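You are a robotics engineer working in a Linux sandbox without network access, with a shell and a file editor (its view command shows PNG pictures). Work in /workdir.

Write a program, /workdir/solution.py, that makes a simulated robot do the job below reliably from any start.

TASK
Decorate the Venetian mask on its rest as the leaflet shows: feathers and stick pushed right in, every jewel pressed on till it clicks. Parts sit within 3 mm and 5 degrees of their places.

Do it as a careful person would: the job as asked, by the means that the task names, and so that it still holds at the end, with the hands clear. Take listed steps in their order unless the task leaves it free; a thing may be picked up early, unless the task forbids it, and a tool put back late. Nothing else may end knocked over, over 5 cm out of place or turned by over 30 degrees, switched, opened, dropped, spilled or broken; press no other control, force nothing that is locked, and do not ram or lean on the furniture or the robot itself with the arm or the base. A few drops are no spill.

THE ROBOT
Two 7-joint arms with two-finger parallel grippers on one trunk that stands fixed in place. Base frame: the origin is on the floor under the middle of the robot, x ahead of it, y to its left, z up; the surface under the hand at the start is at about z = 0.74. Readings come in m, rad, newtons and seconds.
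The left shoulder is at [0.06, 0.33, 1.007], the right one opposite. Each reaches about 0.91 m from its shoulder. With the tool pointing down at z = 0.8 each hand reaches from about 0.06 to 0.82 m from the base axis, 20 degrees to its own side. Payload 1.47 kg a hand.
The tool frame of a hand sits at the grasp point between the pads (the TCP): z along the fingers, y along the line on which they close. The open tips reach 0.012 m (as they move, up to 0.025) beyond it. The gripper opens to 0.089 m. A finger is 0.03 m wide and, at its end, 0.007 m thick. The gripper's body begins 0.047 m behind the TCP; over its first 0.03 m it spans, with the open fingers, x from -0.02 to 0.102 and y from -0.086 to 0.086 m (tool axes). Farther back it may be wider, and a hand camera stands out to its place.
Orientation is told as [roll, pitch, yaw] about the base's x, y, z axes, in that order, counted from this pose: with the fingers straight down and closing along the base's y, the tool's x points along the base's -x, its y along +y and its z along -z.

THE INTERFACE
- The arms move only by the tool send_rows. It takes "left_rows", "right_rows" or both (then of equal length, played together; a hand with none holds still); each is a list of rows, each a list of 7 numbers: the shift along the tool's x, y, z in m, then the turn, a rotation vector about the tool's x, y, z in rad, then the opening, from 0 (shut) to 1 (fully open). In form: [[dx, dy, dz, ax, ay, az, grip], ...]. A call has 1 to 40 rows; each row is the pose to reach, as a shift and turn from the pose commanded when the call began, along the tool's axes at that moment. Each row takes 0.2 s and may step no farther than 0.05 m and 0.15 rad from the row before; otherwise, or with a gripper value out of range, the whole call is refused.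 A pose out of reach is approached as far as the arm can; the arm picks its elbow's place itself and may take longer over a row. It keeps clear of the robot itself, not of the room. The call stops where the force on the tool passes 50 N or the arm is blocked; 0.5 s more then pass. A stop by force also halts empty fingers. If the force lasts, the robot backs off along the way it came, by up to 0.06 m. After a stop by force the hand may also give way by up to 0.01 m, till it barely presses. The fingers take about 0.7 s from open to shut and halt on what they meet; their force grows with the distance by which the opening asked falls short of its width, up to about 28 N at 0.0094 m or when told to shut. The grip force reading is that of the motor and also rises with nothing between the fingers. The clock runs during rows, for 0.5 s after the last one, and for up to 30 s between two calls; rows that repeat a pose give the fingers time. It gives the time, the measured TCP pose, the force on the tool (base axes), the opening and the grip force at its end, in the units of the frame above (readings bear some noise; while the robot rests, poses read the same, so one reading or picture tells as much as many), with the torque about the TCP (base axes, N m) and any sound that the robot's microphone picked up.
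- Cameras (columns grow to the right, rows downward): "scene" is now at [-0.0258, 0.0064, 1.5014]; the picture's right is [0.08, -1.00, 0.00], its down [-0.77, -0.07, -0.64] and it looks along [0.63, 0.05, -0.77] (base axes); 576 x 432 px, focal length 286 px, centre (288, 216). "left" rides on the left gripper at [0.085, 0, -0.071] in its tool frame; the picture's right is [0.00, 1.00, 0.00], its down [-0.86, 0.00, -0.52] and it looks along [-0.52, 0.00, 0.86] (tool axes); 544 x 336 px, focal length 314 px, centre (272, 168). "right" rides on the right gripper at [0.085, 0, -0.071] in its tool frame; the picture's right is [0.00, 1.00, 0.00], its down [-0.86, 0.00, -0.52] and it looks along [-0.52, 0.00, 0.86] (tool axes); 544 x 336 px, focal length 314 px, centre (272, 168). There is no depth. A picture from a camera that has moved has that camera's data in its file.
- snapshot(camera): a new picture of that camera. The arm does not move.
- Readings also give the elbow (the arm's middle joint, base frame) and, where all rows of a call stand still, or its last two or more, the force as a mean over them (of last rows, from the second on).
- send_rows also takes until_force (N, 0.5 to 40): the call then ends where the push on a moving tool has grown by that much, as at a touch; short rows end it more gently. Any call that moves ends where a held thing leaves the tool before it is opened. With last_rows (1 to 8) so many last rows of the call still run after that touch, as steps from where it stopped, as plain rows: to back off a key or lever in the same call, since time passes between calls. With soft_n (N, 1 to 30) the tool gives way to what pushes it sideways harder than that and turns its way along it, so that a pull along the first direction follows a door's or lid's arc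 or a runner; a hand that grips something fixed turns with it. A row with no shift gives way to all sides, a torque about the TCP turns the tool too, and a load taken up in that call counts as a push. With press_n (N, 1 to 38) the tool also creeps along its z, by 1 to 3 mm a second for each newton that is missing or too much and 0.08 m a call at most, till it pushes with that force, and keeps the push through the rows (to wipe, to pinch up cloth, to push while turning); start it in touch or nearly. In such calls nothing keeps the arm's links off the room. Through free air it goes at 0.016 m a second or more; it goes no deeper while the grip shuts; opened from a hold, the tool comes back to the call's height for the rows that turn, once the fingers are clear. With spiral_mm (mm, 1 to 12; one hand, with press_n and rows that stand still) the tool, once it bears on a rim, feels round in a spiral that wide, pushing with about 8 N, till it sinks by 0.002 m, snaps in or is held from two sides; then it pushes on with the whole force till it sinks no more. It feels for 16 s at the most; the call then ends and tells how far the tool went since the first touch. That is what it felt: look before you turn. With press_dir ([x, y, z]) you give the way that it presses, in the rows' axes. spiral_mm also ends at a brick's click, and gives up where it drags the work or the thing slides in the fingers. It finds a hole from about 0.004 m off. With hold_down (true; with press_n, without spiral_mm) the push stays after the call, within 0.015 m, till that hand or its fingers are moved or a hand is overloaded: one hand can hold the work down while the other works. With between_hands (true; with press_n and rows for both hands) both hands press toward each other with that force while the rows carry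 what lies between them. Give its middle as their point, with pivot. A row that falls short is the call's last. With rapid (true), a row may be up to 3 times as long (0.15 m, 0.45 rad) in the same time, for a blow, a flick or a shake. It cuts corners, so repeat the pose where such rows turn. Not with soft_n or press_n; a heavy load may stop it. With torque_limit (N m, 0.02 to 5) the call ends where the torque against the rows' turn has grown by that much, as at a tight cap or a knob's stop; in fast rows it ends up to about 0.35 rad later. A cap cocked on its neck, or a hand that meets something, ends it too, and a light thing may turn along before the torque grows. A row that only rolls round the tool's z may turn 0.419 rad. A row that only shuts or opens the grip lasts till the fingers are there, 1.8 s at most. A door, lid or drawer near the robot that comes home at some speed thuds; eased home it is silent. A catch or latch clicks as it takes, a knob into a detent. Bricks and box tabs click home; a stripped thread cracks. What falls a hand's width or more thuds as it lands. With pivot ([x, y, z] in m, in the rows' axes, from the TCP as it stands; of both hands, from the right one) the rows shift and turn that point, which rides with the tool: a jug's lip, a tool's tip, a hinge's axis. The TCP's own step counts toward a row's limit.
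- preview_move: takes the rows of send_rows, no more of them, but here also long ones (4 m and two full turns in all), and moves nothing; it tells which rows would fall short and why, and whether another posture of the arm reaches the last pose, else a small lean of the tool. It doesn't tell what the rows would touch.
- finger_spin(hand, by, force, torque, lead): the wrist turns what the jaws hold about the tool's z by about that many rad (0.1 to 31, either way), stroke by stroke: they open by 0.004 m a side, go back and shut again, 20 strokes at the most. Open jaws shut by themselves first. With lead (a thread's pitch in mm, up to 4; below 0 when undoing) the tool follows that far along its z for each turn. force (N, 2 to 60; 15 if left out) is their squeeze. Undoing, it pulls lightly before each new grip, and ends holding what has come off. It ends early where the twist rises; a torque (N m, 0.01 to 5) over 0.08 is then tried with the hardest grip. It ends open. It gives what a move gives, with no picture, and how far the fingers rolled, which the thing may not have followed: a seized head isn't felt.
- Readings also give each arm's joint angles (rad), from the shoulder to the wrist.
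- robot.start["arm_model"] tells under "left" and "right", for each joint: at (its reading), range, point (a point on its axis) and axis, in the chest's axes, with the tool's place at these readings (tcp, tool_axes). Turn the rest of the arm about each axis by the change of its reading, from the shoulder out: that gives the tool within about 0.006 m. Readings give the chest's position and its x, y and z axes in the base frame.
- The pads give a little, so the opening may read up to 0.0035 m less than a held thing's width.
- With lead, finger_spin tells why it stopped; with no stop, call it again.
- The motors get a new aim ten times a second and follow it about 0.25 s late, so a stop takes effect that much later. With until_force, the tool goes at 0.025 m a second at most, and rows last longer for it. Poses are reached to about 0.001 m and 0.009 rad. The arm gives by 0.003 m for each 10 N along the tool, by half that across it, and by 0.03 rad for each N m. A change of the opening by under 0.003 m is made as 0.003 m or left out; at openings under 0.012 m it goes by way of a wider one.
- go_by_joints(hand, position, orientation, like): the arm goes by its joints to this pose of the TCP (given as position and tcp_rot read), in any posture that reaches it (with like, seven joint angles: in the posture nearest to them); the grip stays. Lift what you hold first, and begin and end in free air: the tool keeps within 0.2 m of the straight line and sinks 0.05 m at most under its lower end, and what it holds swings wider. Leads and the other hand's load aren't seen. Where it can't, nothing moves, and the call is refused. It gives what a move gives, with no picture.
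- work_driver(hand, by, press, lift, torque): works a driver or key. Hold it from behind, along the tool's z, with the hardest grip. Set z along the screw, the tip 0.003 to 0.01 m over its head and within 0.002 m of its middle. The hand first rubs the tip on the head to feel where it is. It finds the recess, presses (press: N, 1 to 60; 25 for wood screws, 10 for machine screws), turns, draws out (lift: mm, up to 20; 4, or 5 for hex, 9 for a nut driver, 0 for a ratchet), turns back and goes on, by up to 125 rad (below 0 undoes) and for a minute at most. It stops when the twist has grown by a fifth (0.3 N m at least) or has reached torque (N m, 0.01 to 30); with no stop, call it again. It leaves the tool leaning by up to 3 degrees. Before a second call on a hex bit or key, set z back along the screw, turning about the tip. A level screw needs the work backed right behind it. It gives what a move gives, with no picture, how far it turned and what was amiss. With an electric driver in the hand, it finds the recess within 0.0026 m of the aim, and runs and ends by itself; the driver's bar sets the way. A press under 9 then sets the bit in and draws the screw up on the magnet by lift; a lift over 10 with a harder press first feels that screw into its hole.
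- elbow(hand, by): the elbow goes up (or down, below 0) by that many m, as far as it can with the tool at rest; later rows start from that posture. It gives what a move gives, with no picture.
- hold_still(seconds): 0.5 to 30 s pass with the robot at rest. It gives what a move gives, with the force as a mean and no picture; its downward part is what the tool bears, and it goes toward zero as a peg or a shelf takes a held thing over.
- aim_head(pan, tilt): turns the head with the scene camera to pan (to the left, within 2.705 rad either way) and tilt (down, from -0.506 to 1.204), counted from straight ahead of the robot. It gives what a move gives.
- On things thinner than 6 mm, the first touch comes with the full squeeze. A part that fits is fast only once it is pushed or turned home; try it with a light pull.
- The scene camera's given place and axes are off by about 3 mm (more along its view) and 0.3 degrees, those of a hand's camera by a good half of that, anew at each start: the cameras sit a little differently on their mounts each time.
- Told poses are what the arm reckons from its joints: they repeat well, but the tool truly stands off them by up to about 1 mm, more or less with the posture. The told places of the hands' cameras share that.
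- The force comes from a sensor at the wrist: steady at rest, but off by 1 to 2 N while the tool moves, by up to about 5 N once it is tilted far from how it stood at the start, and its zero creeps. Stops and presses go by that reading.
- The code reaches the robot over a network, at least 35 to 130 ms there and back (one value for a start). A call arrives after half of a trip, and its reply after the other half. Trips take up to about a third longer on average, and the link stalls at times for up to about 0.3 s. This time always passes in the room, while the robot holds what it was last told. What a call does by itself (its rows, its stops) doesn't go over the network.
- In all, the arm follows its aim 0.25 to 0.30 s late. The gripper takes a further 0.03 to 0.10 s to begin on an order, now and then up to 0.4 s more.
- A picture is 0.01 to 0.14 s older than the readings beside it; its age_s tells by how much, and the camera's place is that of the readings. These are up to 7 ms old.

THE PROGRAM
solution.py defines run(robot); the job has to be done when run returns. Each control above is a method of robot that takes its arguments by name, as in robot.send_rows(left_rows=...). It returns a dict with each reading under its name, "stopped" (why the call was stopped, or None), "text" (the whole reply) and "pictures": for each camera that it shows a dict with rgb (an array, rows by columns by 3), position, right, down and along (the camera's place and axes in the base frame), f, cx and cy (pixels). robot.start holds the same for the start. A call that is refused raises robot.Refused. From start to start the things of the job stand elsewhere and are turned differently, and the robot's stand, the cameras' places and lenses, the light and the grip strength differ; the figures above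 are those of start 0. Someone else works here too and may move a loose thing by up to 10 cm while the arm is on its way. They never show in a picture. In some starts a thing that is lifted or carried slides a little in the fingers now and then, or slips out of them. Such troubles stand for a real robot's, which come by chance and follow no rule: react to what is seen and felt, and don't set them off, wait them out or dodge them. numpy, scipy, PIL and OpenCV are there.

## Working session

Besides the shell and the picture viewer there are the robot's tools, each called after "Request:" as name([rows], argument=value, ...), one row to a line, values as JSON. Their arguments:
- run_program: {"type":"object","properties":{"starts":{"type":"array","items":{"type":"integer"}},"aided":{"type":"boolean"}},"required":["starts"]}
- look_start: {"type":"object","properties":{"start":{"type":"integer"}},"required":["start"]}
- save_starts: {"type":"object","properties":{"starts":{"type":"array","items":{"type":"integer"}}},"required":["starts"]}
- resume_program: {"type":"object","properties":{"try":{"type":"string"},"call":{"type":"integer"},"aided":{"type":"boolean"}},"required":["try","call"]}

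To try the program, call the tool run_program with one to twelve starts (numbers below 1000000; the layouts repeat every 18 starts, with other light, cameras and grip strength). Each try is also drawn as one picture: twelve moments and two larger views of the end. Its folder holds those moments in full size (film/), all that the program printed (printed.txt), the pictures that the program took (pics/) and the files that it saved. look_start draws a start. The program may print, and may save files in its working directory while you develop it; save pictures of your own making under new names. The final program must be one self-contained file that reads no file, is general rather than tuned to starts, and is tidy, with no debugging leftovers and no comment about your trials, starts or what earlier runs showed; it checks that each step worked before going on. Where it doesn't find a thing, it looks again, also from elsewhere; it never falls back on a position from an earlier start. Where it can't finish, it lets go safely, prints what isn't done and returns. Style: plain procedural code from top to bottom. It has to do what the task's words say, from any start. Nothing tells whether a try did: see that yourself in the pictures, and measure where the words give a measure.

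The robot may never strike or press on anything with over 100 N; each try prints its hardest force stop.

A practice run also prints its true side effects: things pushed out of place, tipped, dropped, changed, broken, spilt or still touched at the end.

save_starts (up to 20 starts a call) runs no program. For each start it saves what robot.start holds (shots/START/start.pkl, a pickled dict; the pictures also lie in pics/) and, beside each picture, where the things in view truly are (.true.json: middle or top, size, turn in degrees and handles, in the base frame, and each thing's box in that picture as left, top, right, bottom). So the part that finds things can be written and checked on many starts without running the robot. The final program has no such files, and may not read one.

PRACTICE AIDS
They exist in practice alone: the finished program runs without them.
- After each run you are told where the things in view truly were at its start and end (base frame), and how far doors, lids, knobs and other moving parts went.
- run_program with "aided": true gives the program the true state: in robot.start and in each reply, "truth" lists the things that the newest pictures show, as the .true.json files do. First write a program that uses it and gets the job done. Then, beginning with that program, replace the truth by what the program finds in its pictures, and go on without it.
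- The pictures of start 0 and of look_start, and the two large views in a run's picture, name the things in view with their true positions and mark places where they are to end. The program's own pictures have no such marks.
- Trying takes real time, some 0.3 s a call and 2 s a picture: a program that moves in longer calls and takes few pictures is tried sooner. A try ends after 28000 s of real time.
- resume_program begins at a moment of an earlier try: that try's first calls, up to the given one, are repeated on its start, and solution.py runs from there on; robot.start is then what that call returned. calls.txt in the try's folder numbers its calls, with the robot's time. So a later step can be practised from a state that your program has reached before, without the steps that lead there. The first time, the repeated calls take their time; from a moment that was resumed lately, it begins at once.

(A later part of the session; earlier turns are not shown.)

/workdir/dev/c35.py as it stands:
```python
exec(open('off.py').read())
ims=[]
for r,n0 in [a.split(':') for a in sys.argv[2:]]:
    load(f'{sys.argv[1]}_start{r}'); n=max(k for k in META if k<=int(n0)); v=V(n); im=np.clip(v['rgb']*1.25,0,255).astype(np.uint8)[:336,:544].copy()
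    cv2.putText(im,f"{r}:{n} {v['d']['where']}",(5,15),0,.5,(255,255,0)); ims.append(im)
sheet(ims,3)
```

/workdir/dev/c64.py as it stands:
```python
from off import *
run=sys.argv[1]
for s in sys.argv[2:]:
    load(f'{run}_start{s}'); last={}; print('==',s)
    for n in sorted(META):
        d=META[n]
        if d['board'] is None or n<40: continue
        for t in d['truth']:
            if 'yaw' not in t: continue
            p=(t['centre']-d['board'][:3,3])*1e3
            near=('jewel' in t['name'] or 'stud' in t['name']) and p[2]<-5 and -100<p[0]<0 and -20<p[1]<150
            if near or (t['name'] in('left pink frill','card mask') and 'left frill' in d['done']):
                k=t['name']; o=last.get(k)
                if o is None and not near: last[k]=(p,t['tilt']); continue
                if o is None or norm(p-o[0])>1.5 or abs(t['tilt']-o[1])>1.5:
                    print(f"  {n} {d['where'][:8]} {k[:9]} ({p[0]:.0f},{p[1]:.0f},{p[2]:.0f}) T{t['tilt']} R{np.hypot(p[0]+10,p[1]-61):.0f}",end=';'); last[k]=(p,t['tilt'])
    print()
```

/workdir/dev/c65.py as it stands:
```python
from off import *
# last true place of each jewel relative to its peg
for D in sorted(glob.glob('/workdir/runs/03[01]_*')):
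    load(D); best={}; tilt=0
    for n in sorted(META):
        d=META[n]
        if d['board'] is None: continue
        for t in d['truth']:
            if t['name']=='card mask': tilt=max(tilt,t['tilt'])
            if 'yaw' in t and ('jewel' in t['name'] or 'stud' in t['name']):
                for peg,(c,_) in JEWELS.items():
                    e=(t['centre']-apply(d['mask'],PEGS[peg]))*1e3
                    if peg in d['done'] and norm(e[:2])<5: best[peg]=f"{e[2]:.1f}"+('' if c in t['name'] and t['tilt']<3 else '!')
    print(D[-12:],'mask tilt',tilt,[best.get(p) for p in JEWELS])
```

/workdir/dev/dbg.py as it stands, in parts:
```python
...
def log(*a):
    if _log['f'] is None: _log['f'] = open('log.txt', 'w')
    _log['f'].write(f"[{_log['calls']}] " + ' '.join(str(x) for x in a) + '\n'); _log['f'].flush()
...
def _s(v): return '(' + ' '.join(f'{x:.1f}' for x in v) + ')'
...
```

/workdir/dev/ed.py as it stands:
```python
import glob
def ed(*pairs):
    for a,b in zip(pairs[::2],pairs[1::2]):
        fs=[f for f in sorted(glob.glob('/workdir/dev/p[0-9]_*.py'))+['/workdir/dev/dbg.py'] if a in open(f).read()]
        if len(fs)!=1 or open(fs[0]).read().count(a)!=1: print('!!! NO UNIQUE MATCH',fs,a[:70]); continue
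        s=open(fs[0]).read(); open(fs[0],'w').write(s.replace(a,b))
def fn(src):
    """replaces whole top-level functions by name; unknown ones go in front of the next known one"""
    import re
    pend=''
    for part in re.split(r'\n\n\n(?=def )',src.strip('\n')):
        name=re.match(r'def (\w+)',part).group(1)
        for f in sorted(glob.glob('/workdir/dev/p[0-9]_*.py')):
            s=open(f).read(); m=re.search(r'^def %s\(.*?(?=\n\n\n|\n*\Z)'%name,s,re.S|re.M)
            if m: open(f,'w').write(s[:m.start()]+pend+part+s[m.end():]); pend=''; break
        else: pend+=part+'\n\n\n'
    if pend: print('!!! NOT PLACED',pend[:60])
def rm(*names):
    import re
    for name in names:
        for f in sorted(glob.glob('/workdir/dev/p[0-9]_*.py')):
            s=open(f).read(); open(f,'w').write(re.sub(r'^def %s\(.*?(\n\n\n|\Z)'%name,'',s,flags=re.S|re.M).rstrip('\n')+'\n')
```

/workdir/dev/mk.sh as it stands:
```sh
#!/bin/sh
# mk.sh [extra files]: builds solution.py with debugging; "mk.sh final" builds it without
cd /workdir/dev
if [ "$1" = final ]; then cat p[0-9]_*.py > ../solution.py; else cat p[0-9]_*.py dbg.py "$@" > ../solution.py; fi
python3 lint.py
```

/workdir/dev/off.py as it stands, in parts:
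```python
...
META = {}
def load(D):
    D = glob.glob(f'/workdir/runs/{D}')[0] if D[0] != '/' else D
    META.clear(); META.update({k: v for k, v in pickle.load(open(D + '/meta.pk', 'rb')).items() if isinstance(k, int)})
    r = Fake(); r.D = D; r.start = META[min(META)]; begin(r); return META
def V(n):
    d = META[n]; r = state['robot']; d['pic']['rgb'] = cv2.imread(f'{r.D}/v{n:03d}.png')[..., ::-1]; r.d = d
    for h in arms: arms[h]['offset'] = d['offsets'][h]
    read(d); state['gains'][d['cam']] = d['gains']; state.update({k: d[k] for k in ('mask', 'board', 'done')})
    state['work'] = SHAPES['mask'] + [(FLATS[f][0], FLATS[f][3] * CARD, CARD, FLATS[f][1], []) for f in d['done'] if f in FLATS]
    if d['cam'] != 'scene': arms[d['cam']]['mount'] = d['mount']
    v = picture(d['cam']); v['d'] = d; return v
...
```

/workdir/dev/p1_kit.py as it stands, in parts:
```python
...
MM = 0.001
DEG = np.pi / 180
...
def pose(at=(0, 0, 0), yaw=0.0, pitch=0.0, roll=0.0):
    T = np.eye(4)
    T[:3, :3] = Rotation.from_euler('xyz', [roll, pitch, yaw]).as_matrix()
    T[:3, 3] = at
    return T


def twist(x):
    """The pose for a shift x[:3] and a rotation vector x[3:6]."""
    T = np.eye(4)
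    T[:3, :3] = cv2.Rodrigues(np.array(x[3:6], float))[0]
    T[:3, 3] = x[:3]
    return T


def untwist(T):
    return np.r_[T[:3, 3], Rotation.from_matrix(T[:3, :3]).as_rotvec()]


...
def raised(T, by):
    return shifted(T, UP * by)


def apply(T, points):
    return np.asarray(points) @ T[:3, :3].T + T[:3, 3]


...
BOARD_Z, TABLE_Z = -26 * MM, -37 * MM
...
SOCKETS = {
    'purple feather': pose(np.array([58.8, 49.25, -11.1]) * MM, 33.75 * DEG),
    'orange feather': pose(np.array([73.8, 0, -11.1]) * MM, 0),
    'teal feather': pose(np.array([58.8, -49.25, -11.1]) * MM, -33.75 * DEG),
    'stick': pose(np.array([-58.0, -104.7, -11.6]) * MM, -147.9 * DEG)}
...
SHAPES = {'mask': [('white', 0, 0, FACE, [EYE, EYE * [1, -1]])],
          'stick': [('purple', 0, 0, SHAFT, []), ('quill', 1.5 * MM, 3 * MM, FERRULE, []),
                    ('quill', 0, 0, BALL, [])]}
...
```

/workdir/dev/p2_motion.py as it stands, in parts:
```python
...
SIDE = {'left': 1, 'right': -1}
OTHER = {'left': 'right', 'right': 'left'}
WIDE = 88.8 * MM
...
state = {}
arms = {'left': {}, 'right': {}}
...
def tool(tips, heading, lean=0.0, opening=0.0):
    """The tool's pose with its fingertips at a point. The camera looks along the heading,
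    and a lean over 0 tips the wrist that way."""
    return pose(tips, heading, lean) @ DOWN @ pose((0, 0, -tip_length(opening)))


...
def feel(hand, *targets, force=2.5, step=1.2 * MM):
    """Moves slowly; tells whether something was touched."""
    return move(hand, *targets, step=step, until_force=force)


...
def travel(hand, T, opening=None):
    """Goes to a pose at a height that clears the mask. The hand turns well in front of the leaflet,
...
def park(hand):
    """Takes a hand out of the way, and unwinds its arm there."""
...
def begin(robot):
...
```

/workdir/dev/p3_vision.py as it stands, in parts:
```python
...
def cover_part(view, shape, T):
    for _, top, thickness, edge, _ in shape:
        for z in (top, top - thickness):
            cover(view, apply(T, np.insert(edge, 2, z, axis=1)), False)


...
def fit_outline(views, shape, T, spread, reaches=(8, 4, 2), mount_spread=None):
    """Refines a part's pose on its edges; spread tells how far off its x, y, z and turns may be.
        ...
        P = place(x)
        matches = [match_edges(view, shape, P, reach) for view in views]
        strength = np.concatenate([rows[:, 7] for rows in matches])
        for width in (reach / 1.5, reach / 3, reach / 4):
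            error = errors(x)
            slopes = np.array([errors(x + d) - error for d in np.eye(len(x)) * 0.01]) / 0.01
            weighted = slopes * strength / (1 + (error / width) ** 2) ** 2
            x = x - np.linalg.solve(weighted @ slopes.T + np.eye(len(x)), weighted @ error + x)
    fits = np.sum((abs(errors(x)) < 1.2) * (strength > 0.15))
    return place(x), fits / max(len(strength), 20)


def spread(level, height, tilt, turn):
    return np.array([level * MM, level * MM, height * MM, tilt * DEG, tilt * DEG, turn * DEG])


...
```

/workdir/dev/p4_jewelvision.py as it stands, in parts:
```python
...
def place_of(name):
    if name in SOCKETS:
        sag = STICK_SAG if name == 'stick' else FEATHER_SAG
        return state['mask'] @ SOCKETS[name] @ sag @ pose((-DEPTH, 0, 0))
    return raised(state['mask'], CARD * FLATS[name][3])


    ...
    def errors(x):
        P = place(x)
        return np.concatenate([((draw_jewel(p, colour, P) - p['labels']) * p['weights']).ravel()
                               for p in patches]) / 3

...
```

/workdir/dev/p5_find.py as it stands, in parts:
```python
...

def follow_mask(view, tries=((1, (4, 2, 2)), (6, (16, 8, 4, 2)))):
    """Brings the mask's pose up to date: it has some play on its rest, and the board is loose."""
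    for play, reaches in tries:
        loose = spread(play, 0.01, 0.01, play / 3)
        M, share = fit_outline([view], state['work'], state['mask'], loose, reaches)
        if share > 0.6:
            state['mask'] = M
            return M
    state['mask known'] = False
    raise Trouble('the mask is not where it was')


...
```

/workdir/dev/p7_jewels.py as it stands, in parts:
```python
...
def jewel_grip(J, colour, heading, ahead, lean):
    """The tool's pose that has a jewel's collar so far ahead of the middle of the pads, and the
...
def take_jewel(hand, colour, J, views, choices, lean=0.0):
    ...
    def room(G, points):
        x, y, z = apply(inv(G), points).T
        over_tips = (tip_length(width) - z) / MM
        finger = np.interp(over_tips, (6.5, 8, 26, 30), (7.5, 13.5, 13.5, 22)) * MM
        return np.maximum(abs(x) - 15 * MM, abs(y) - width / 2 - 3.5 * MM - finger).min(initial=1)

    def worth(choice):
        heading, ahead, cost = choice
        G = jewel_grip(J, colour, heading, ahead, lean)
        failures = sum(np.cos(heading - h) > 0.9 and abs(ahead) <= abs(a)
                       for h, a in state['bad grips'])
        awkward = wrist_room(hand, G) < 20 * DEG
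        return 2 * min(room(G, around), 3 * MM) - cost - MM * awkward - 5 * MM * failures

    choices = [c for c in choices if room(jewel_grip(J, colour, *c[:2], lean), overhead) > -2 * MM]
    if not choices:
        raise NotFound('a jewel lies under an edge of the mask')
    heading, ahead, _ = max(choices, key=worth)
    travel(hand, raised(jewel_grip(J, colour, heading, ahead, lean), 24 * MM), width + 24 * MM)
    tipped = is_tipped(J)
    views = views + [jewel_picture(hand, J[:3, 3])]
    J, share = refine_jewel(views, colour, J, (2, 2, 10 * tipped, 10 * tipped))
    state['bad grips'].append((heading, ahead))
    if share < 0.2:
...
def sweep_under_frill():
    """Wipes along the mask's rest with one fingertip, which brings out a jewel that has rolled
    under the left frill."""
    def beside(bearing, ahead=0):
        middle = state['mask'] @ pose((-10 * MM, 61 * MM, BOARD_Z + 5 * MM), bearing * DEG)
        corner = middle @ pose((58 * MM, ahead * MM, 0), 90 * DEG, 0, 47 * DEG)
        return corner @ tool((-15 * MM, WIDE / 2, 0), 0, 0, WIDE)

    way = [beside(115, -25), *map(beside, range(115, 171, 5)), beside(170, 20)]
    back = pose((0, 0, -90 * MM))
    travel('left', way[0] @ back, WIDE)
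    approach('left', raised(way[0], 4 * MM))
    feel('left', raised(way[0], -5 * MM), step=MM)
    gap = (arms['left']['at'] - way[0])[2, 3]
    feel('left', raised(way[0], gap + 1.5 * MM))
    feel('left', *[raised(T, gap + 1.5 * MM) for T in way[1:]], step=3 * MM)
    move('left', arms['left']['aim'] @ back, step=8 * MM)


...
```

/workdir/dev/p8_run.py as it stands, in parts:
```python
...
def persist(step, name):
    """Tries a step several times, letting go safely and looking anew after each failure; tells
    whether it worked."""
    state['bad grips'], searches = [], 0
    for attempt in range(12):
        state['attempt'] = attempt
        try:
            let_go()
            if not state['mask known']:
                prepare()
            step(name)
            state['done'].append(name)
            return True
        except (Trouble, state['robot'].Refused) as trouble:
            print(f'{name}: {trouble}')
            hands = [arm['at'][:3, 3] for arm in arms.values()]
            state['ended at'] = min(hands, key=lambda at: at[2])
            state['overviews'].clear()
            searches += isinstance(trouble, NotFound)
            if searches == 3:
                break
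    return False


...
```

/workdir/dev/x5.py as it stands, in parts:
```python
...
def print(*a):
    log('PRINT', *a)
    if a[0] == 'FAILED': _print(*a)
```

```bash
cd /workdir/dev; for s in 163 176 178 175 186; do echo == $s; awk '/SWEEP/{p=1} p{print} /SWEPT/{p=0}' ../runs/031_start$s/log.txt | grep " mv " | grep -v "(1[0-9]\.[0-9] 1[01][0-9]\.[0-9] .*[0-9] $" | cut -c1-90; done; python3 c64.py 031 163 176 178 | cut -c1-600; grep -h -A3 "BEFORE PUSH" -A14 ../runs/03[01]_*/log.txt | grep "fit work" | awk '{printf "%s ",$5}'; python3 c35.py 031 175:618 176:480 163:503
```

```text
== 163
[354]     mv l 2.5 (11.3 111.6 19.7) F (1.1 -1.7 0.1) w 88.8 T
[356]     mv l 2.5 (-28.7 96.4 21.2) F (0.5 -1.4 -0.4) w 88.8 T
[442]     mv l 2.5 (11.5 111.8 19.6) F (1.1 -2.3 0.4) w 88.8 T
[444]     mv l 2.5 (-34.8 91.8 21.2) F (-0.5 -2.0 -0.3) w 88.8 T
== 176
[381]     mv l 2.5 (10.4 112.2 19.6) F (-1.8 -0.8 2.2) w 88.8 T
[383]     mv l 2.5 (-34.3 92.6 21.4) F (-0.6 -0.8 0.8) w 88.8 T
[461]     mv l 2.5 (11.0 111.8 19.5) F (-1.3 -1.0 1.6) w 88.8 T
[463]     mv l 2.5 (-38.0 90.2 20.5) F (0.3 -0.7 1.0) w 88.8 T
[485]     mv l 2.5 (11.1 113.4 19.7) F (-1.4 -0.9 1.9) w 88.8 T
[487]     mv l 2.5 (-41.9 84.2 21.8) F (0.1 -0.9 0.9) w 88.8 
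[488]     mv l 2.5 (-46.9 62.1 21.5) F (0.2 -0.5 0.9) w 88.8 
== 178
[337]     mv l 2.5 (11.2 111.0 18.6) F (0.6 0.8 -0.2) w 88.7 T
[339]     mv l 2.5 (-41.6 84.0 20.5) F (0.8 0.8 -0.2) w 88.7 
[340]     mv l 2.5 (-42.2 77.9 20.8) F (0.8 0.8 -0.4) w 88.7 
[397]     mv l 2.5 (11.3 111.1 19.9) F (0.4 1.3 1.1) w 88.7 T
[399]     mv l 2.5 (-42.1 83.2 21.5) F (0.6 1.1 0.0) w 88.7 
[400]     mv l 2.5 (-44.1 74.5 21.5) F (0.5 1.2 0.2) w 88.7 T
[464]     mv l 2.5 (10.7 111.0 19.7) F (0.7 1.6 0.9) w 88.7 T
[466]     mv l 2.5 (-41.8 83.1 21.3) F (0.8 1.6 0.2) w 88.7 
[467]     mv l 2.5 (-46.6 62.3 21.4) F (0.4 1.3 -0.2) w 88.7 
== 175
[334]     mv l 2.5 (10.1 109.5 20.5) F (0.7 -1.0 0.3) w 88.4 T
[336]     mv l 2.5 (-42.3 83.2 22.7) F (0.3 -1.3 -0.5) w 88.7 
[337]     mv l 2.5 (-46.6 68.1 23.2) F (0.3 -1.1 -0.4) w 88.7 T
== 186
[312]     mv l 2.5 (10.4 111.4 19.8) F (-0.7 0.3 0.6) w 88.7 T
[314]     mv l 2.5 (-42.5 84.0 21.6) F (-1.2 0.2 -0.4) w 88.7 
[315]     mv l 2.5 (-46.5 62.5 21.7) F (-1.2 0.0 -0.4) w 88.7 
== 163
  62 overview red jewel (-72,83,-19) T0 R66;  84 overview white pea (-44,131,-19) T0 R78;  357 feel white pea (-77,122,-19) T0 R91;  445 feel red jewel (-74,80,-19) T0 R67;  445 feel white pea (-80,121,-19) T0 R92;
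== 176
  62 overview white pea (-68,89,-20) T118 R64;  84 overview red jewel (-50,126,-19) T0 R76;  384 feel red jewel (-87,112,-19) T0 R92;  384 feel white pea (-67,75,-20) T117 R59;  464 feel red jewel (-94,111,-19) T0 R98;  489 feel white pea (-68,46,-20) T118 R60;  718 bring_je left pink (-41,101,2) T0 R51;  749 persist left pink (-43,100,2) T0 R51;  797 check_pa left pink (-41,101,2) T0 R51;
== 178
  62 overview red jewel (-52,112,-19) T0 R66;  84 overview white pea (-74,89,-19) T0 R70;  341 feel red jewel (-97,77,-19) T0 R89;  347 overview white pea (-86,64,-19) T0 R76;  401 feel red jewel (-99,76,-19) T0 R91;  474 overview white pea (-91,57,-19) T0 R81;  776 check_pa left pink (-40,101,2) T0 R50;
0.89 0.98 0.61 0.95 0.78 0.96 0.90 0.95 0.33 0.52 0.64 0.83 0.68 0.85 0.91 0.91 0.91 
```

View /workdir/pics/a.png

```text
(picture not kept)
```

```bash
cd /workdir/dev; cat > e12.py <<'E'
from ed import *
ed("    fits = np.sum((abs(errors(x)) < 1.2) * (strength > 0.15))","    fits = np.sum((abs(errors(x)) < 0.6 * reaches[-1]) * (strength > 0.15))",
'''def follow_mask(view, tries=((1, (4, 2, 2)), (6, (16, 8, 4, 2)))):
    """Brings the mask's pose up to date: it has some play on its rest, and the board is loose."""''',
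'''def follow_mask(view, tries=((1, (4, 2, 2)), (6, (16, 8, 4, 2)), (1, (8, 6)))):
    """Brings the mask's pose up to date. It has some play on its rest, the board is loose, and the
    flat parts have play on their pegs."""''',
"""    feel('left', raised(way[0], gap + 1.5 * MM))
    feel('left', *[raised(T, gap + 1.5 * MM) for T in way[1:]], step=3 * MM)
""","""    feel('left', raised(way[0], lift))
    feel('left', *[raised(T, lift) for T in way[1:]], force=5, step=3 * MM)
""","    gap = (arms['left']['at'] - way[0])[2, 3]\n","    lift = (arms['left']['at'] - way[0])[2, 3] + 1.8 * MM\n",
"""    choices = [c for c in choices if room(jewel_grip(J, colour, *c[:2], lean), overhead) > -2 * MM]
""","""    margin = (1 - 1.5 * state['searches']) * MM
    choices = [c for c in choices if room(jewel_grip(J, colour, *c[:2], lean), overhead) > margin]
""",
"    state['bad grips'], searches = [], 0\n","    state.update({'bad grips': [], 'searches': 0})\n",
"""            searches += isinstance(trouble, NotFound)
            if searches == 3:""","""            state['searches'] += isinstance(trouble, NotFound)
            if state['searches'] == 3:""")
E
python3 e12.py; grep -n "fit_outline(" p[0-9]_*.py | grep -o "([0-9, ]*)[,)]" | sort | uniq -c | tr '\n' ' '
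cat > c66.py <<'E'
from off import *
from multiprocessing import Pool
def one(D):
    load(D); o=[]
    for n in sorted(META):
        d=META[n]
        if (d['where']=='check_part' and 'petal' in d['done']) or d['where']=='bring_jewel':
            v=V(n); M=state['mask']
            if d['name'] in SOCKETS: cover_part(v,SHAPES[d['name']],place_of(d['name']))
            f=lambda p,r,M=M: fit_outline([v],state['work'],M,spread(p,.01,.01,p/3),r)
            a=f(1,(4,2,2))
            if a[1]<.7:
                b,c=f(6,(16,8,4,2)),f(1,(8,6)); bad=f(1,(8,6),M@pose((.009,.006,0),.1))
                o.append(f"{D[-3:]} {d['name'][:9]} {a[1]:.2f} {b[1]:.2f} {c[1]:.2f} d{norm((c[0]-M)[:3,3])*1e3:.1f} bad {bad[1]:.2f} d{norm((bad[0]-M)[:3,3])*1e3:.0f}")
    return o
if __name__=='__main__':
    with Pool(4) as P: R=sum(P.map(one,sorted(glob.glob('/workdir/runs/02[35]_*')+glob.glob('/workdir/runs/03[01]_*'))),[])
    print(len(R)); print(' | '.join(sorted(R,key=lambda r:r.split()[-7])[:16]))
E
python3 c66.py
```

```text
      1 (12, 6, 3, 2))       1 (12, 8, 4, 2, 2))       1 (12, 8, 4, 2, 2),       1 (3, 2))       1 (4, 2))       1 (4, 3, 2))       1 (8, 4, 2),       1 (8, 4, 2, 2))       1 (8, 6, 4, 2)) 24
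175 purple fe 0.34 0.53 0.83 d0.4 bad 0.27 d7 | t60 teal feat 0.48 0.77 0.89 d1.8 bad 0.09 d12 | t60 orange fe 0.60 0.71 0.97 d1.8 bad 0.14 d12 | 175 stick 0.60 0.99 1.00 d2.3 bad 0.26 d10 | t68 right inn 0.62 0.74 0.72 d0.8 bad 0.21 d9 | 106 purple fe 0.62 0.68 0.86 d0.6 bad 0.22 d9 | 166 purple fe 0.62 0.61 0.91 d0.4 bad 0.21 d9 | 172 purple fe 0.62 0.87 0.67 d1.1 bad 0.03 d11 | t60 left inne 0.63 0.65 0.67 d1.1 bad 0.17 d8 | t67 left oute 0.63 0.61 0.66 d0.1 bad 0.39 d6 | 175 purple fe 0.64 0.80 0.70 d1.5 bad 0.11 d10 | 175 right cro 0.65 0.70 0.76 d1.1 bad 0.13 d12 | 175 right cro 0.65 0.68 0.75 d0.7 bad 0.12 d13 | 175 right cro 0.66 0.70 0.76 d0.4 bad 0.13 d12 | 175 left crow 0.66 0.71 0.72 d2.1 bad 0.43 d4 | t60 right inn 0.67 0.68 0.69 d0.6 bad 0.20 d9
```

```bash
cd /workdir/dev; ./mk.sh x6.py
```

```text
1828 lines
```

Request:
run_program(starts=[163,176,178,169], aided=true)

```text
start 163: the program ran to its end; ended at 1083 s after 560 calls; force stops 0; side effects: none; picture: runs/032_start163/film.png
truly, at the start (base frame, m): lilac crown middle [0.513, 0.26, 0.761], turned -90.0 degrees; pink petal middle [0.516, 0.128, 0.761], turned -90.0 degrees; left yellow brow middle [0.394, 0.265, 0.761], turned -90.0 degrees; left pink frill middle [0.416, 0.135, 0.761], turned -90.0 degrees; right yellow brow middle [0.378, -0.405, 0.761], turned -90.0 degrees; right pink frill middle [0.376, -0.275, 0.761], turned -90.0 degrees; purple feather middle [0.556, -0.348, 0.765], turned -180.0 degrees; orange feather middle [0.502, -0.405, 0.765], turned -180.0 degrees; teal feather middle [0.448, -0.348, 0.765], turned -180.0 degrees; gold stick middle [0.283, -0.381, 0.765], turned -180.0 degrees; red jewel middle [0.313, -0.008, 0.758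], turned -90.0 degrees; card mask middle [0.427, -0.07, 0.774], turned -90.0 degrees; mask work board middle [0.408, -0.07, 0.758], turned -90.0 degrees
truly, at the end (base frame, m): lilac crown middle [0.47, -0.069, 0.779], turned -90.0 degrees; pink petal middle [0.455, -0.069, 0.783], turned -90.0 degrees; left yellow brow middle [0.431, -0.001, 0.779], turned -90.0 degrees; left pink frill middle [0.386, 0.031, 0.779], turned -89.0 degrees; right yellow brow middle [0.43, -0.136, 0.779], turned -90.0 degrees; right pink frill middle [0.385, -0.168, 0.779], turned -91.0 degrees; purple feather middle [0.528, 0.009, 0.763], turned -56.0 degrees; orange feather middle [0.552, -0.07, 0.763], turned -91.0 degrees; teal feather middle [0.528, -0.147, 0.763], turned -124.0 degrees; gold stick middle [0.322, -0.202, 0.762], turned 122.0 degrees; blue jewel middle [0.451, 0.022, 0.788], turned 67.0 degrees; folded teal t-shirt middle [0.563, -0.604, 0.771], turned -89.0 degrees; red tape gun middle [0.437, -0.836, 0.769], turned 10.0 degrees; folded teal t-shirt middle [0.573, -0.6, 0.75], turned -91.0 degrees
planted red 0 118 67
planted blue 0 156 71
lower middle: the left arm fell short
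The mask is decorated.

start 176: the program ran to its end; ended at 1371 s after 714 calls; force stops 0; side effects: none; picture: runs/032_start176/film.png
truly, at the start (base frame, m): lilac crown middle [0.563, 0.41, 0.761], turned -90.0 degrees; pink petal middle [0.566, 0.278, 0.761], turned -90.0 degrees; left yellow brow middle [0.444, 0.415, 0.761], turned -90.0 degrees; left pink frill middle [0.466, 0.285, 0.761], turned -90.0 degrees; right yellow brow middle [0.428, -0.255, 0.761], turned -90.0 degrees; right pink frill middle [0.426, -0.125, 0.761], turned -90.0 degrees; purple feather middle [0.606, -0.198, 0.765], turned 180.0 degrees; orange feather middle [0.552, -0.255, 0.765], turned 180.0 degrees; teal feather middle [0.498, -0.198, 0.765], turned 180.0 degrees; gold stick middle [0.333, -0.231, 0.765], turned -180.0 degrees; red jewel middle [0.343, 0.13, 0.758], turned 126.0 degrees; green jewel middle [0.363, 0.187, 0.757], turned -90.0 degrees; green jewel middle [0.318, 0.187, 0.757], turned -90.0 degrees; blue jewel middle [0.363, 0.232, 0.757], turned -90.0 degrees; card mask middle [0.477, 0.08, 0.774], turned -90.0 degrees; mask work board middle [0.458, 0.08, 0.758], turned -90.0 degrees
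truly, at the end (base frame, m): lilac crown middle [0.519, 0.081, 0.779], turned -90.0 degrees; pink petal middle [0.504, 0.08, 0.783], turned -90.0 degrees; left yellow brow middle [0.48, 0.148, 0.779], turned -90.0 degrees; left pink frill middle [0.435, 0.18, 0.779], turned -90.0 degrees; right yellow brow middle [0.48, 0.014, 0.779], turned -90.0 degrees; right pink frill middle [0.435, -0.019, 0.779], turned -90.0 degrees; purple feather middle [0.578, 0.158, 0.763], turned -56.0 degrees; orange feather middle [0.602, 0.08, 0.763], turned -91.0 degrees; teal feather middle [0.578, 0.003, 0.763], turned -123.0 degrees; gold stick middle [0.373, -0.053, 0.762], turned 122.0 degrees; red tape gun middle [0.487, -0.686, 0.769], turned 10.0 degrees; brown carton left bottom flap middle [0.408, -0.86, 0.748], turned to 0.0 degrees (shut 90.0, open 0.0); brown carton front bottom flap middle [0.404, -0.895, 0.742], turned to 0.0 degrees (shut 90.0, open 0.0); brown carton left wall middle [0.493, -0.86, 0.748], turned to 2.0 degrees (shut 90.0, open 0.0); folded teal t-shirt middle [0.613, -0.455, 0.771], turned -89.0 degrees; folded teal t-shirt middle [0.623, -0.451, 0.75], turned -91.0 degrees
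truly, parts that move: brown carton left bottom flap turns from 90 (shut) to 0 (open) degrees: 0 at the start, 0 to 0 on the way, 0 at the end; brown carton front bottom flap turns from 90 (shut) to 0 (open) degrees: 0 at the start, 0 to 0 on the way, 0 at the end; brown carton left wall turns from 90 (shut) to 0 (open) degrees: 2 at the start, 2 to 2 on the way, 2 at the end
planted pearl 119 129 65
planted red 0 155 81
upper middle: the left arm fell short
upper middle: its jewel was not found
The mask is decorated.

start 178: the program ran to its end; ended at 2424 s after 1223 calls; force stops 0; side effects: none; picture: runs/032_start178/film.png
truly, at the start (base frame, m): lilac crown middle [0.513, 0.26, 0.761], turned -90.0 degrees; pink petal middle [0.516, 0.128, 0.761], turned -90.0 degrees; left yellow brow middle [0.394, 0.265, 0.761], turned -90.0 degrees; left pink frill middle [0.416, 0.135, 0.761], turned -90.0 degrees; right yellow brow middle [0.378, -0.405, 0.761], turned -90.0 degrees; right pink frill middle [0.376, -0.275, 0.761], turned -90.0 degrees; purple feather middle [0.556, -0.348, 0.765], turned -180.0 degrees; orange feather middle [0.502, -0.405, 0.765], turned -180.0 degrees; teal feather middle [0.448, -0.348, 0.765], turned -180.0 degrees; gold stick middle [0.283, -0.381, 0.765], turned -180.0 degrees; red jewel middle [0.313, -0.008, 0.758], turned -90.0 degrees; green jewel middle [0.313, 0.037, 0.757], turned -90.0 degrees; blue jewel middle [0.313, 0.082, 0.757], turned -90.0 degrees; blue jewel middle [0.304, 0.143, 0.757], turned 160.0 degrees; teal jewel middle [0.346, 0.163, 0.757], turned -91.0 degrees; card mask middle [0.427, -0.07, 0.774], turned -90.0 degrees
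truly, at the end (base frame, m): lilac crown middle [0.47, -0.07, 0.779], turned -90.0 degrees; pink petal middle [0.454, -0.07, 0.783], turned -90.0 degrees; left yellow brow middle [0.43, -0.002, 0.779], turned -89.0 degrees; left pink frill middle [0.386, 0.03, 0.779], turned -91.0 degrees; right yellow brow middle [0.431, -0.137, 0.779], turned -90.0 degrees; right pink frill middle [0.385, -0.169, 0.779], turned -90.0 degrees; purple feather middle [0.528, 0.008, 0.763], turned -56.0 degrees; orange feather middle [0.552, -0.07, 0.763], turned -90.0 degrees; teal feather middle [0.528, -0.148, 0.763], turned -124.0 degrees; gold stick middle [0.323, -0.202, 0.762], turned 122.0 degrees; red jewel middle [0.311, -0.009, 0.758], turned -92.0 degrees; folded teal t-shirt middle [0.563, -0.604, 0.771], turned -89.0 degrees; red tape gun middle [0.437, -0.836, 0.769], turned 10.0 degrees; folded teal t-shirt middle [0.573, -0.6, 0.75], turned -91.0 degrees
planted pearl 0 120 63
planted green 0 157 63
upper middle: the left arm fell short
upper middle: its jewel was not found
upper middle: its jewel was not found
upper middle: the left arm fell short
upper middle: the left arm fell short
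upper middle: the left arm fell short
upper middle: the left arm fell short
upper middle: the left arm fell short
upper middle: the left arm fell short
upper middle: the left arm fell short
upper middle: the left arm fell short
upper middle: the left arm fell short
FAILED upper middle
The mask is decorated.

start 169: the program ran to its end; ended at 1409 s after 732 calls; force stops 0; side effects: none; picture: runs/032_start169/film.png
truly, at the start (base frame, m): lilac crown middle [0.663, 0.36, 0.761], turned -90.0 degrees; pink petal middle [0.666, 0.228, 0.761], turned -90.0 degrees; left yellow brow middle [0.544, 0.365, 0.761], turned -90.0 degrees; left pink frill middle [0.566, 0.235, 0.761], turned -90.0 degrees; right yellow brow middle [0.528, -0.305, 0.761], turned -90.0 degrees; right pink frill middle [0.526, -0.175, 0.761], turned -90.0 degrees; purple feather middle [0.706, -0.248, 0.765], turned -180.0 degrees; orange feather middle [0.652, -0.305, 0.765], turned -180.0 degrees; teal feather middle [0.598, -0.248, 0.765], turned -180.0 degrees; gold stick middle [0.433, -0.281, 0.765], turned -180.0 degrees; red jewel middle [0.446, 0.054, 0.758], turned -111.0 degrees; white pearl stud middle [0.375, -0.017, 0.747], turned 1.0 degrees; green jewel middle [0.463, 0.137, 0.757], turned -90.0 degrees; green jewel middle [0.39, 0.149, 0.757], turned 50.0 degrees; blue jewel middle [0.463, 0.182, 0.757], turned -90.0 degrees; blue jewel middle [0.375, 0.186, 0.746], turned 21.0 degrees
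truly, at the end (base frame, m): lilac crown middle [0.619, 0.031, 0.779], turned -90.0 degrees; pink petal middle [0.604, 0.031, 0.783], turned -90.0 degrees; left yellow brow middle [0.58, 0.098, 0.779], turned -90.0 degrees; left pink frill middle [0.535, 0.13, 0.779], turned -89.0 degrees; right yellow brow middle [0.58, -0.036, 0.779], turned -90.0 degrees; right pink frill middle [0.535, -0.069, 0.779], turned -91.0 degrees; purple feather middle [0.678, 0.109, 0.763], turned -56.0 degrees; orange feather middle [0.702, 0.031, 0.763], turned -89.0 degrees; teal feather middle [0.678, -0.048, 0.763], turned -124.0 degrees; gold stick middle [0.473, -0.102, 0.762], turned 122.0 degrees; red tape gun middle [0.587, -0.736, 0.769], turned 10.0 degrees
truly, parts that move: brown carton left bottom flap turns from 90 (shut) to 0 (open) degrees: 0 at the start, 0 to 0 on the way, 0 at the end
planted pearl 127 124 64
planted green 0 154 76
purple feather: the right arm fell short
upper middle: the fingers came down on something
upper middle: the fingers came down on something
left outer brow: its jewel was not found
The mask is decorated.
```

```bash
cd /workdir/dev
cat > c67.py <<'E'
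from off import *
import re
for D in sorted(glob.glob('/workdir/runs/03[012]_*')):
    load(D)
    for l in open(D+'/log.txt'):
        m=re.match(r'\[(\d+)\] PRINT (.*left arm fell short)',l)
        if m:
            n=int(m[1]); ks=[k for k in sorted(META) if k<=n][-3:]; o=[]
            for k in ks:
                d=META[k]; c=d['cam']
                if c!='scene': o.append(f"{k}{c[0]} {d['where'][:4]} {((d[c+'_position']-d['board'][:3,3])*1e3).round().astype(int)}")
            print(D[-12:-9],D[-3:],n,*o,np.round(d['left_joint angles'],1))
E
python3 c67.py; python3 c64.py 032 178 | cut -c1-500; awk '/SWEEP/{p=1} p{print} /SWEPT/{p=0}' ../runs/032_start1[67]?/log.txt | grep " mv l 5" | cut -c1-70
```

```text
030 162 332 325l jewe [ 23 -50  59] 328l over [ 71   0 202] 331l jewe [ -89 -217   58] [ 3.1 -0.7 -2.   1.9 -0.8  1.   1.4]
031 163 470 465l jewe [-150  145   58] 467l jewe [-55  17  58] 469l jewe [-135  267   58] [ 0.4 -0.5  0.1  2.9  0.1  0.7  2.2]
031 176 298 292l over [-91 430 232] 294l over [-126  -80  132] 297l jewe [-187 -172   56] [ 3.  -0.7 -1.8  2.1 -0.8  1.   1.7]
031 178 342 331r over [ -90 -430  231] 333r over [  60 -430  232] 341l feel [-42  78  21] [ 2.5 -2.  -1.7  2.7 -2.8  2.   3.1]
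032 163 309 299l jewe [-91  39  58] 301l jewe [-92 198  59] 308l feel [-38  89  23] [ 3.1 -1.3 -1.8  2.5  0.8 -1.7  0.6]
032 176 315 308l over [-126  -80  132] 311l over [ -11 -169  162] 314l jewe [-181 -173   59] [ 3.  -0.7 -1.9  2.1 -0.8  1.   1.6]
032 178 377 366r jewe [ -86 -144   57] 368r over [  60 -431  232] 376l feel [-42  77  22] [ 2.5 -2.  -1.7  2.7 -2.8  2.   3.1]
032 178 608 597r jewe [ -33 -314   58] 599r jewe [-129 -186   58] 607l feel [-38  89  22] [ 3.1 -1.3 -1.8  2.5  0.8 -1.7  0.6]
032 178 678 667r over [ -90 -430  232] 669r over [  60 -431  232] 677l feel [-43  78  22] [ 2.5 -2.  -1.7  2.7 -2.8  2.   3.1]
032 178 744 733r over [ -90 -430  232] 735r over [  61 -430  232] 743l feel [-43  77  22] [ 2.5 -2.  -1.7  2.7 -2.8  2.   3.1]
032 178 815 804r over [ -90 -430  232] 806r over [  60 -430  232] 814l feel [-43  78  22] [ 2.5 -2.  -1.7  2.7 -2.8  2.   3.1]
032 178 887 876r over [ -90 -430  232] 878r over [  61 -431  232] 886l feel [-43  77  21] [ 2.5 -2.  -1.7  2.7 -2.8  2.   3.1]
032 178 936 931l jewe [-184  116   60] 933l jewe [-286  238   59] 935l jewe [-18  63  60] [ 2.8 -0.6 -1.9  2.1 -0.8  1.   2. ]
032 178 1010 999r over [ -90 -430  232] 1002l over [-91 430 231] 1009l feel [-43  78  22] [ 2.5 -2.  -1.7  2.7 -2.8  2.   3.1]
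032 178 1093 1082r over [ -90 -430  232] 1084r over [  61 -430  232] 1092l feel [-43  78  21] [ 2.5 -2.  -1.7  2.7 -2.8  2.   3.1]
032 178 1170 1159r over [ -90 -431  232] 1161r over [  61 -430  232] 1169l feel [-43  77  22] [ 2.5 -2.  -1.7  2.7 -2.8  2.   3.1]
== 178
  62 overview white pea (-42,116,-19) T0 R63;  84 overview green jew (-69,86,-20) T0 R64;  376 feel white pea (-95,74,-19) T0 R85;  376 feel green jew (-77,60,-20) T0 R67;  460 feel white pea (-100,67,-19) T0 R90;  460 feel green jew (-79,47,-20) T0 R70;
[567]     mv l 5 (-33.7 94.3 21.4) F (-1.0 -1.1 -1.4) w 88.4 T
```

```bash
cd /workdir/dev; awk -F'[][]' '($2>=373 && $2<=380)' ../runs/032_start178/log.txt | grep -v "truth" | cut -c1-200; awk -F'[][]' '($2>=305 && $2<=313)' ../runs/032_start163/log.txt | grep -v "truth" | cut -c1-200; grep -E "^ *(307|309|310|311)\b" ../runs/032_start163/calls.txt | cut -c1-260; sed -i 's/03\[01\]_/032_/' c65.py; python3 c65.py; python3 - <<'E'
import pickle,glob,numpy as np
s=pickle.load(open(sorted(glob.glob('/workdir/shots/*/start.pkl'))[0],'rb')); m=s['arm_model']['left']
print([np.round(j['range'],2).tolist() for j in m['joints']] if 'joints' in m else list(m))
E
```

```text
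[373]     mv l 2.5 (10.8 110.0 20.9) F (0.5 0.8 -0.4) w 88.7 
[377] PRINT upper middle: the left arm fell short
[380]     JOINTS left (1.3 -1.8 -0.7 2.1 -1.2 2.4 -0.9) (0.5 -0.9 -1.0 2.3 -0.7 1.5 -1.4) None dt 2.0
[305]     mv l 2.5 (11.6 111.9 21.5) F (1.1 -1.9 -1.0) w 88.8 
[309] PRINT lower middle: the left arm fell short
[311]     JOINTS left (1.5 -1.2 -1.2 2.1 2.3 -1.7 -3.1) (0.5 -0.9 -1.0 2.3 -0.7 1.5 -1.4) None dt 4.5
307 612.8 s send_rows
309 615.3 s send_rows
310 619.5 s send_rows
311 624.0 s go_by_joints
032_start163 mask tilt 0 ['1.9', '1.9', '0.9', '0.9', '0.9', '0.9', '0.9', '0.9', '0.9', '0.9']
032_start169 mask tilt 0 ['2.1', '2.1', '1.1', '1.1', '1.1', '1.1', '1.1', '1.1', '1.1', '1.1']
032_start176 mask tilt 0 ['1.7', '1.7', '0.7', '0.7', '0.7', '0.7', '0.7', '0.7', '0.7', '0.7']
032_start178 mask tilt 0 [None, None, None, None, None, None, None, None, None, None]
['at', 'range', 'point', 'axis', 'slides', 'tcp', 'tool_axes']
```

```bash
cd /workdir/dev; cat > c68.py <<'E'
from off import *
from scipy.optimize import least_squares
s=pickle.load(open(sorted(glob.glob('/workdir/shots/*/start.pkl'))[0],'rb')); m={k:np.array(v) for k,v in s['arm_model']['left'].items()}
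def fk(q):
    T=pose((0,0,1.007)); P=[]
    for a,p,ax,qq in zip(m['at'],m['point'],m['axis'],q):
        P.append(apply(T,p)); T=T@pose(p)@twist(np.r_[0,0,0,ax*(qq-a)])@pose(-p)
    E=pose(m['tcp']); E[:3,:3]=m['tool_axes'].T; return T@E,np.array(P)
if __name__=='__main__':
  print(m['range'].T)
  seen=set()
  for D in sorted(glob.glob('/workdir/runs/03[012]_*')):
    load(D)
    for n in sorted(META):
        d=META[n]
        if d['where'] in('feel','sweep_under_frill') and int(D[-3:])%18 in (1,16,0):
            p=((d['left_position']-d['board'][:3,3])*1e3); q=np.array(d['left_joint angles']); key=(int(D[-3:])%18>0,tuple(np.round(q*1.5)))
            if key in seen: continue
            seen.add(key); T,P=fk(q); print(D[-12:-9],D[-3:],n,p.round(),q.round(1),'err',round(norm(T[:3,3]-d['left_position'])*1e3),'elbow',P[3],'wrist',P[5])
E
python3 c68.py
```

```text
[[-3.05 -2.02 -3.05 -0.05 -3.05 -1.66 -3.05]
 [ 3.05  2.06  3.05  3.16  3.05  3.11  3.05]]
030 162 356 [ 10. 111.  20.] [ 1.7 -0.8 -1.8  2.6  0.3  0.1 -0.1] err 0 elbow [0.14 0.54 1.2 ] wrist [0.35 0.37 0.97]
030 162 361 [-47.  63.  21.] [ 2.5 -1.1 -1.9  2.8  0.7 -1.5  0.6] err 1 elbow [0.31 0.46 1.11] wrist [0.21 0.17 0.93]
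030 162 363 [-111.   75.   83.] [ 2.4 -1.  -1.5  3.1  1.  -1.5  0.8] err 1 elbow [0.27 0.46 1.17] wrist [0.14 0.19 0.99]
031 163 357 [-29.  96.  21.] [ 1.7  0.2 -0.9  2.5  3.1  0.3 -1.3] err 0 elbow [0.09 0.22 1.28] wrist [0.28 0.09 1.02]
031 163 359 [-80. 136.  83.] [ 3.   0.4 -2.1  2.7  2.8  0.2 -0.8] err 0 elbow [-0.02  0.27  1.29] wrist [0.2  0.11 1.07]
031 163 445 [-35.  92.  21.] [ 3.1 -1.  -2.   2.6  0.8 -1.4  0.7] err 1 elbow [0.33 0.3  1.14] wrist [0.17 0.07 0.93]
031 163 447 [-94. 121.  82.] [ 2.9 -0.8 -1.7  2.8  1.  -1.4  0.8] err 0 elbow [0.29 0.32 1.2 ] wrist [0.11 0.1  0.99]
031 178 341 [-42.  78.  21.] [ 2.5 -2.  -1.7  2.7 -2.8  2.   3.1] err 0 elbow [0.3  0.44 0.87] wrist [0.22 0.12 0.96]
031 178 401 [-44.  75.  22.] [ 2.2  0.9 -1.1  2.2  2.9 -0.1 -0.1] err 1 elbow [-0.04  0.11  1.18] wrist [ 0.2  -0.04  0.98]
031 178 403 [-108.   87.   84.] [ 2.6  0.7 -1.3  2.4  2.7 -0.3  0.2] err 1 elbow [-0.08  0.18  1.22] wrist [ 0.12 -0.02  1.02]
```

```bash
cd /workdir; grep -l "preview_move" dev/*.py; grep -h "preview" dev/t*.py dev/lib0.py | head -5 | cut -c1-200; grep -rhi "would\|can be reached\|fall short\|falls short" runs/00[2-9]_*/printed.txt runs/00[2-9]_*/log.txt runs/01*/log.txt 2>/dev/null | cut -c1-330 | awk '!s[substr($0,length($0)-25)]++' | head -8
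```

```text
dev/t4.py
dev/t8.py
    print(robot.preview_move(left_rows=[[-0.3,0,0,0,0,0,1],[-0.6,0,0,0,0,0,1]]))
    print(robot.preview_move(left_rows=[[0,0,0,0,0,2,1]]))
    print(robot.preview_move(left_rows=[[0,0,0,0,0,-1,1]]))
                r=robot.preview_move(**{hand+'_rows':[untwist(inv(arms[hand]['aim'])@P).tolist()+[.2] for P in ps]})
{'stopped': None, 'text': 'left hand would fall short: row 1, 2 (row 1: the arm is stretched; short by 0.038 m and 0.0 rad; no clear posture reaches the last pose from here)', 'left hand would fall short': 'row 1, 2 (row 1: the arm is stretched; short by 0.038 m and 0.0 rad; no clear posture reaches the last pose from here)', 'p
{'stopped': None, 'text': 'left hand would fall short: row 1 (row 1: joint 7 at its end (1 is at the shoulder); short by 0.0 m and 0.262 rad; another posture of the arm reaches the last pose)', 'left hand would fall short': 'row 1 (row 1: joint 7 at its end (1 is at the shoulder); short by 0.0 m and 0.262 rad; another posture of
[0] left 0.427 -0.07 -30 200 left hand would fall short: row 5, 6, 7 (row 5: joint 7 at its end (1 is at the shoulder); short by 0.02 m and 0.977 rad; no clear posture reaches the last pose from here; it does with the tool turned by [-0.017, -0.209, -0.157] rad about the base axes)
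[0] left 0.427 -0.07 -30 260 left hand would fall short: row 5, 6, 8 (row 5: joint 7 at its end (1 is at the shoulder); short by 0.012 m and 0.768 rad; another posture of the arm reaches the last pose)
[0] left 0.577 -0.07 -30 280 left hand would fall short: row 5, 6, 7, 8, 9 (row 5: joint 7 at its end (1 is at the shoulder); short by 0.021 m and 1.518 rad; no clear posture reaches the last pose from here)
```

```bash
cd /workdir/dev; cat > x7.py <<'E'

def run(robot):
    begin(robot); state['safe z'] = .85; state['hand'] = 'left'
    for x, y in ((.427,-.07),(.477,-.02),(.527,-.07),(.527,-.02),(.477,.08),(.477,.13),(.527,.03),(.577,-.07)):
        state['mask'] = state['board'] = pose((x, y, .777))
        def beside(bearing, ahead=0):
            middle = state['mask'] @ pose((-10 * MM, 61 * MM, BOARD_Z + 6 * MM), bearing * DEG)
            corner = middle @ pose((58 * MM, ahead * MM, 0), 90 * DEG, 0, 47 * DEG)
            return corner @ tool((-15 * MM, WIDE / 2, 0), 0, 0, WIDE)
        way = [beside(115, -25), *map(beside, range(115, 171, 5)), beside(170, 20)]
        way.append(way[-1] @ pose((0, 0, -.04)))
        for hand in arms:
            if hand == 'right' and y > 0: continue
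            try:
                park(OTHER[hand]); travel(hand, tool((.4, .2 * SIDE[hand], .95), np.pi)); arms[hand]['strained'] = True; park(hand)
                travel(hand, way[0] @ pose((0, 0, -.09)), WIDE)
                r = robot.preview_move(**{hand + '_rows': [untwist(inv(arms[hand]['aim']) @ T).tolist() + [1] for T in way]})
                log(x, y, hand, list(r), r['text'][:130]); o = []
                for part in (way[:1], way[1:5], way[5:9], way[9:13], way[13:14], way[14:]):
                    t = feel(hand, *[raised(T, .045) for T in part], force=8, step=3 * MM)
                    o.append(f"{norm((arms[hand]['at'] - raised(part[-1], .045))[:3, 3]) * 1e3:.0f}{'T' * t}/{state['reply'][hand + '_elbow'][2]:.2f}")
                log('    ', *o, _s(arms[hand]['joints']))
            except Trouble as e: log(x, y, hand, e)
            with suppress(Trouble): park(hand)
E
./mk.sh x7.py
```

```text
1820 lines
```

Request:
run_program(starts=[172], aided=true)

```text
start 172: the program ran to its end; ended at 493 s after 152 calls; force stops 0; side effects: none; picture: runs/033_start172/film.png
truly, at the start (base frame, m): lilac crown middle [0.663, 0.26, 0.761], turned -90.0 degrees; pink petal middle [0.666, 0.128, 0.761], turned -90.0 degrees; left yellow brow middle [0.544, 0.265, 0.761], turned -90.0 degrees; left pink frill middle [0.566, 0.135, 0.761], turned -90.0 degrees; right yellow brow middle [0.528, -0.405, 0.761], turned -90.0 degrees; right pink frill middle [0.526, -0.275, 0.761], turned -90.0 degrees; purple feather middle [0.706, -0.348, 0.765], turned -180.0 degrees; orange feather middle [0.652, -0.405, 0.765], turned -180.0 degrees; teal feather middle [0.598, -0.348, 0.765], turned -180.0 degrees; gold stick middle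 [0.433, -0.381, 0.765], turned -180.0 degrees; red jewel middle [0.463, -0.008, 0.758], turned -90.0 degrees; green jewel middle [0.463, 0.037, 0.757], turned -90.0 degrees; green jewel middle [0.418, 0.037, 0.757], turned -90.0 degrees; blue jewel middle [0.463, 0.082, 0.757], turned -90.0 degrees; blue jewel middle [0.402, 0.109, 0.757], turned -58.0 degrees; blue jewel middle [0.463, 0.127, 0.757], turned -90.0 degrees
truly, at the end (base frame, m): lilac crown middle [0.663, 0.26, 0.761], turned -90.0 degrees; pink petal middle [0.666, 0.128, 0.761], turned -90.0 degrees; left yellow brow middle [0.544, 0.265, 0.761], turned -90.0 degrees; left pink frill middle [0.566, 0.135, 0.761], turned -90.0 degrees; right yellow brow middle [0.528, -0.405, 0.761], turned -90.0 degrees; right pink frill middle [0.526, -0.275, 0.761], turned -90.0 degrees; purple feather middle [0.706, -0.348, 0.765], turned -180.0 degrees; orange feather middle [0.652, -0.405, 0.765], turned -180.0 degrees; teal feather middle [0.598, -0.348, 0.765], turned -180.0 degrees; gold stick middle [0.433, -0.381, 0.765], turned -180.0 degrees; red jewel middle [0.463, -0.008, 0.758], turned -90.0 degrees; green jewel middle [0.463, 0.037, 0.757], turned -90.0 degrees; green jewel middle [0.418, 0.037, 0.757], turned -90.0 degrees; blue jewel middle [0.463, 0.082, 0.757], turned -90.0 degrees; blue jewel middle [0.402, 0.109, 0.757], turned -58.0 degrees; blue jewel middle [0.463, 0.127, 0.757], turned -90.0 degrees
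```

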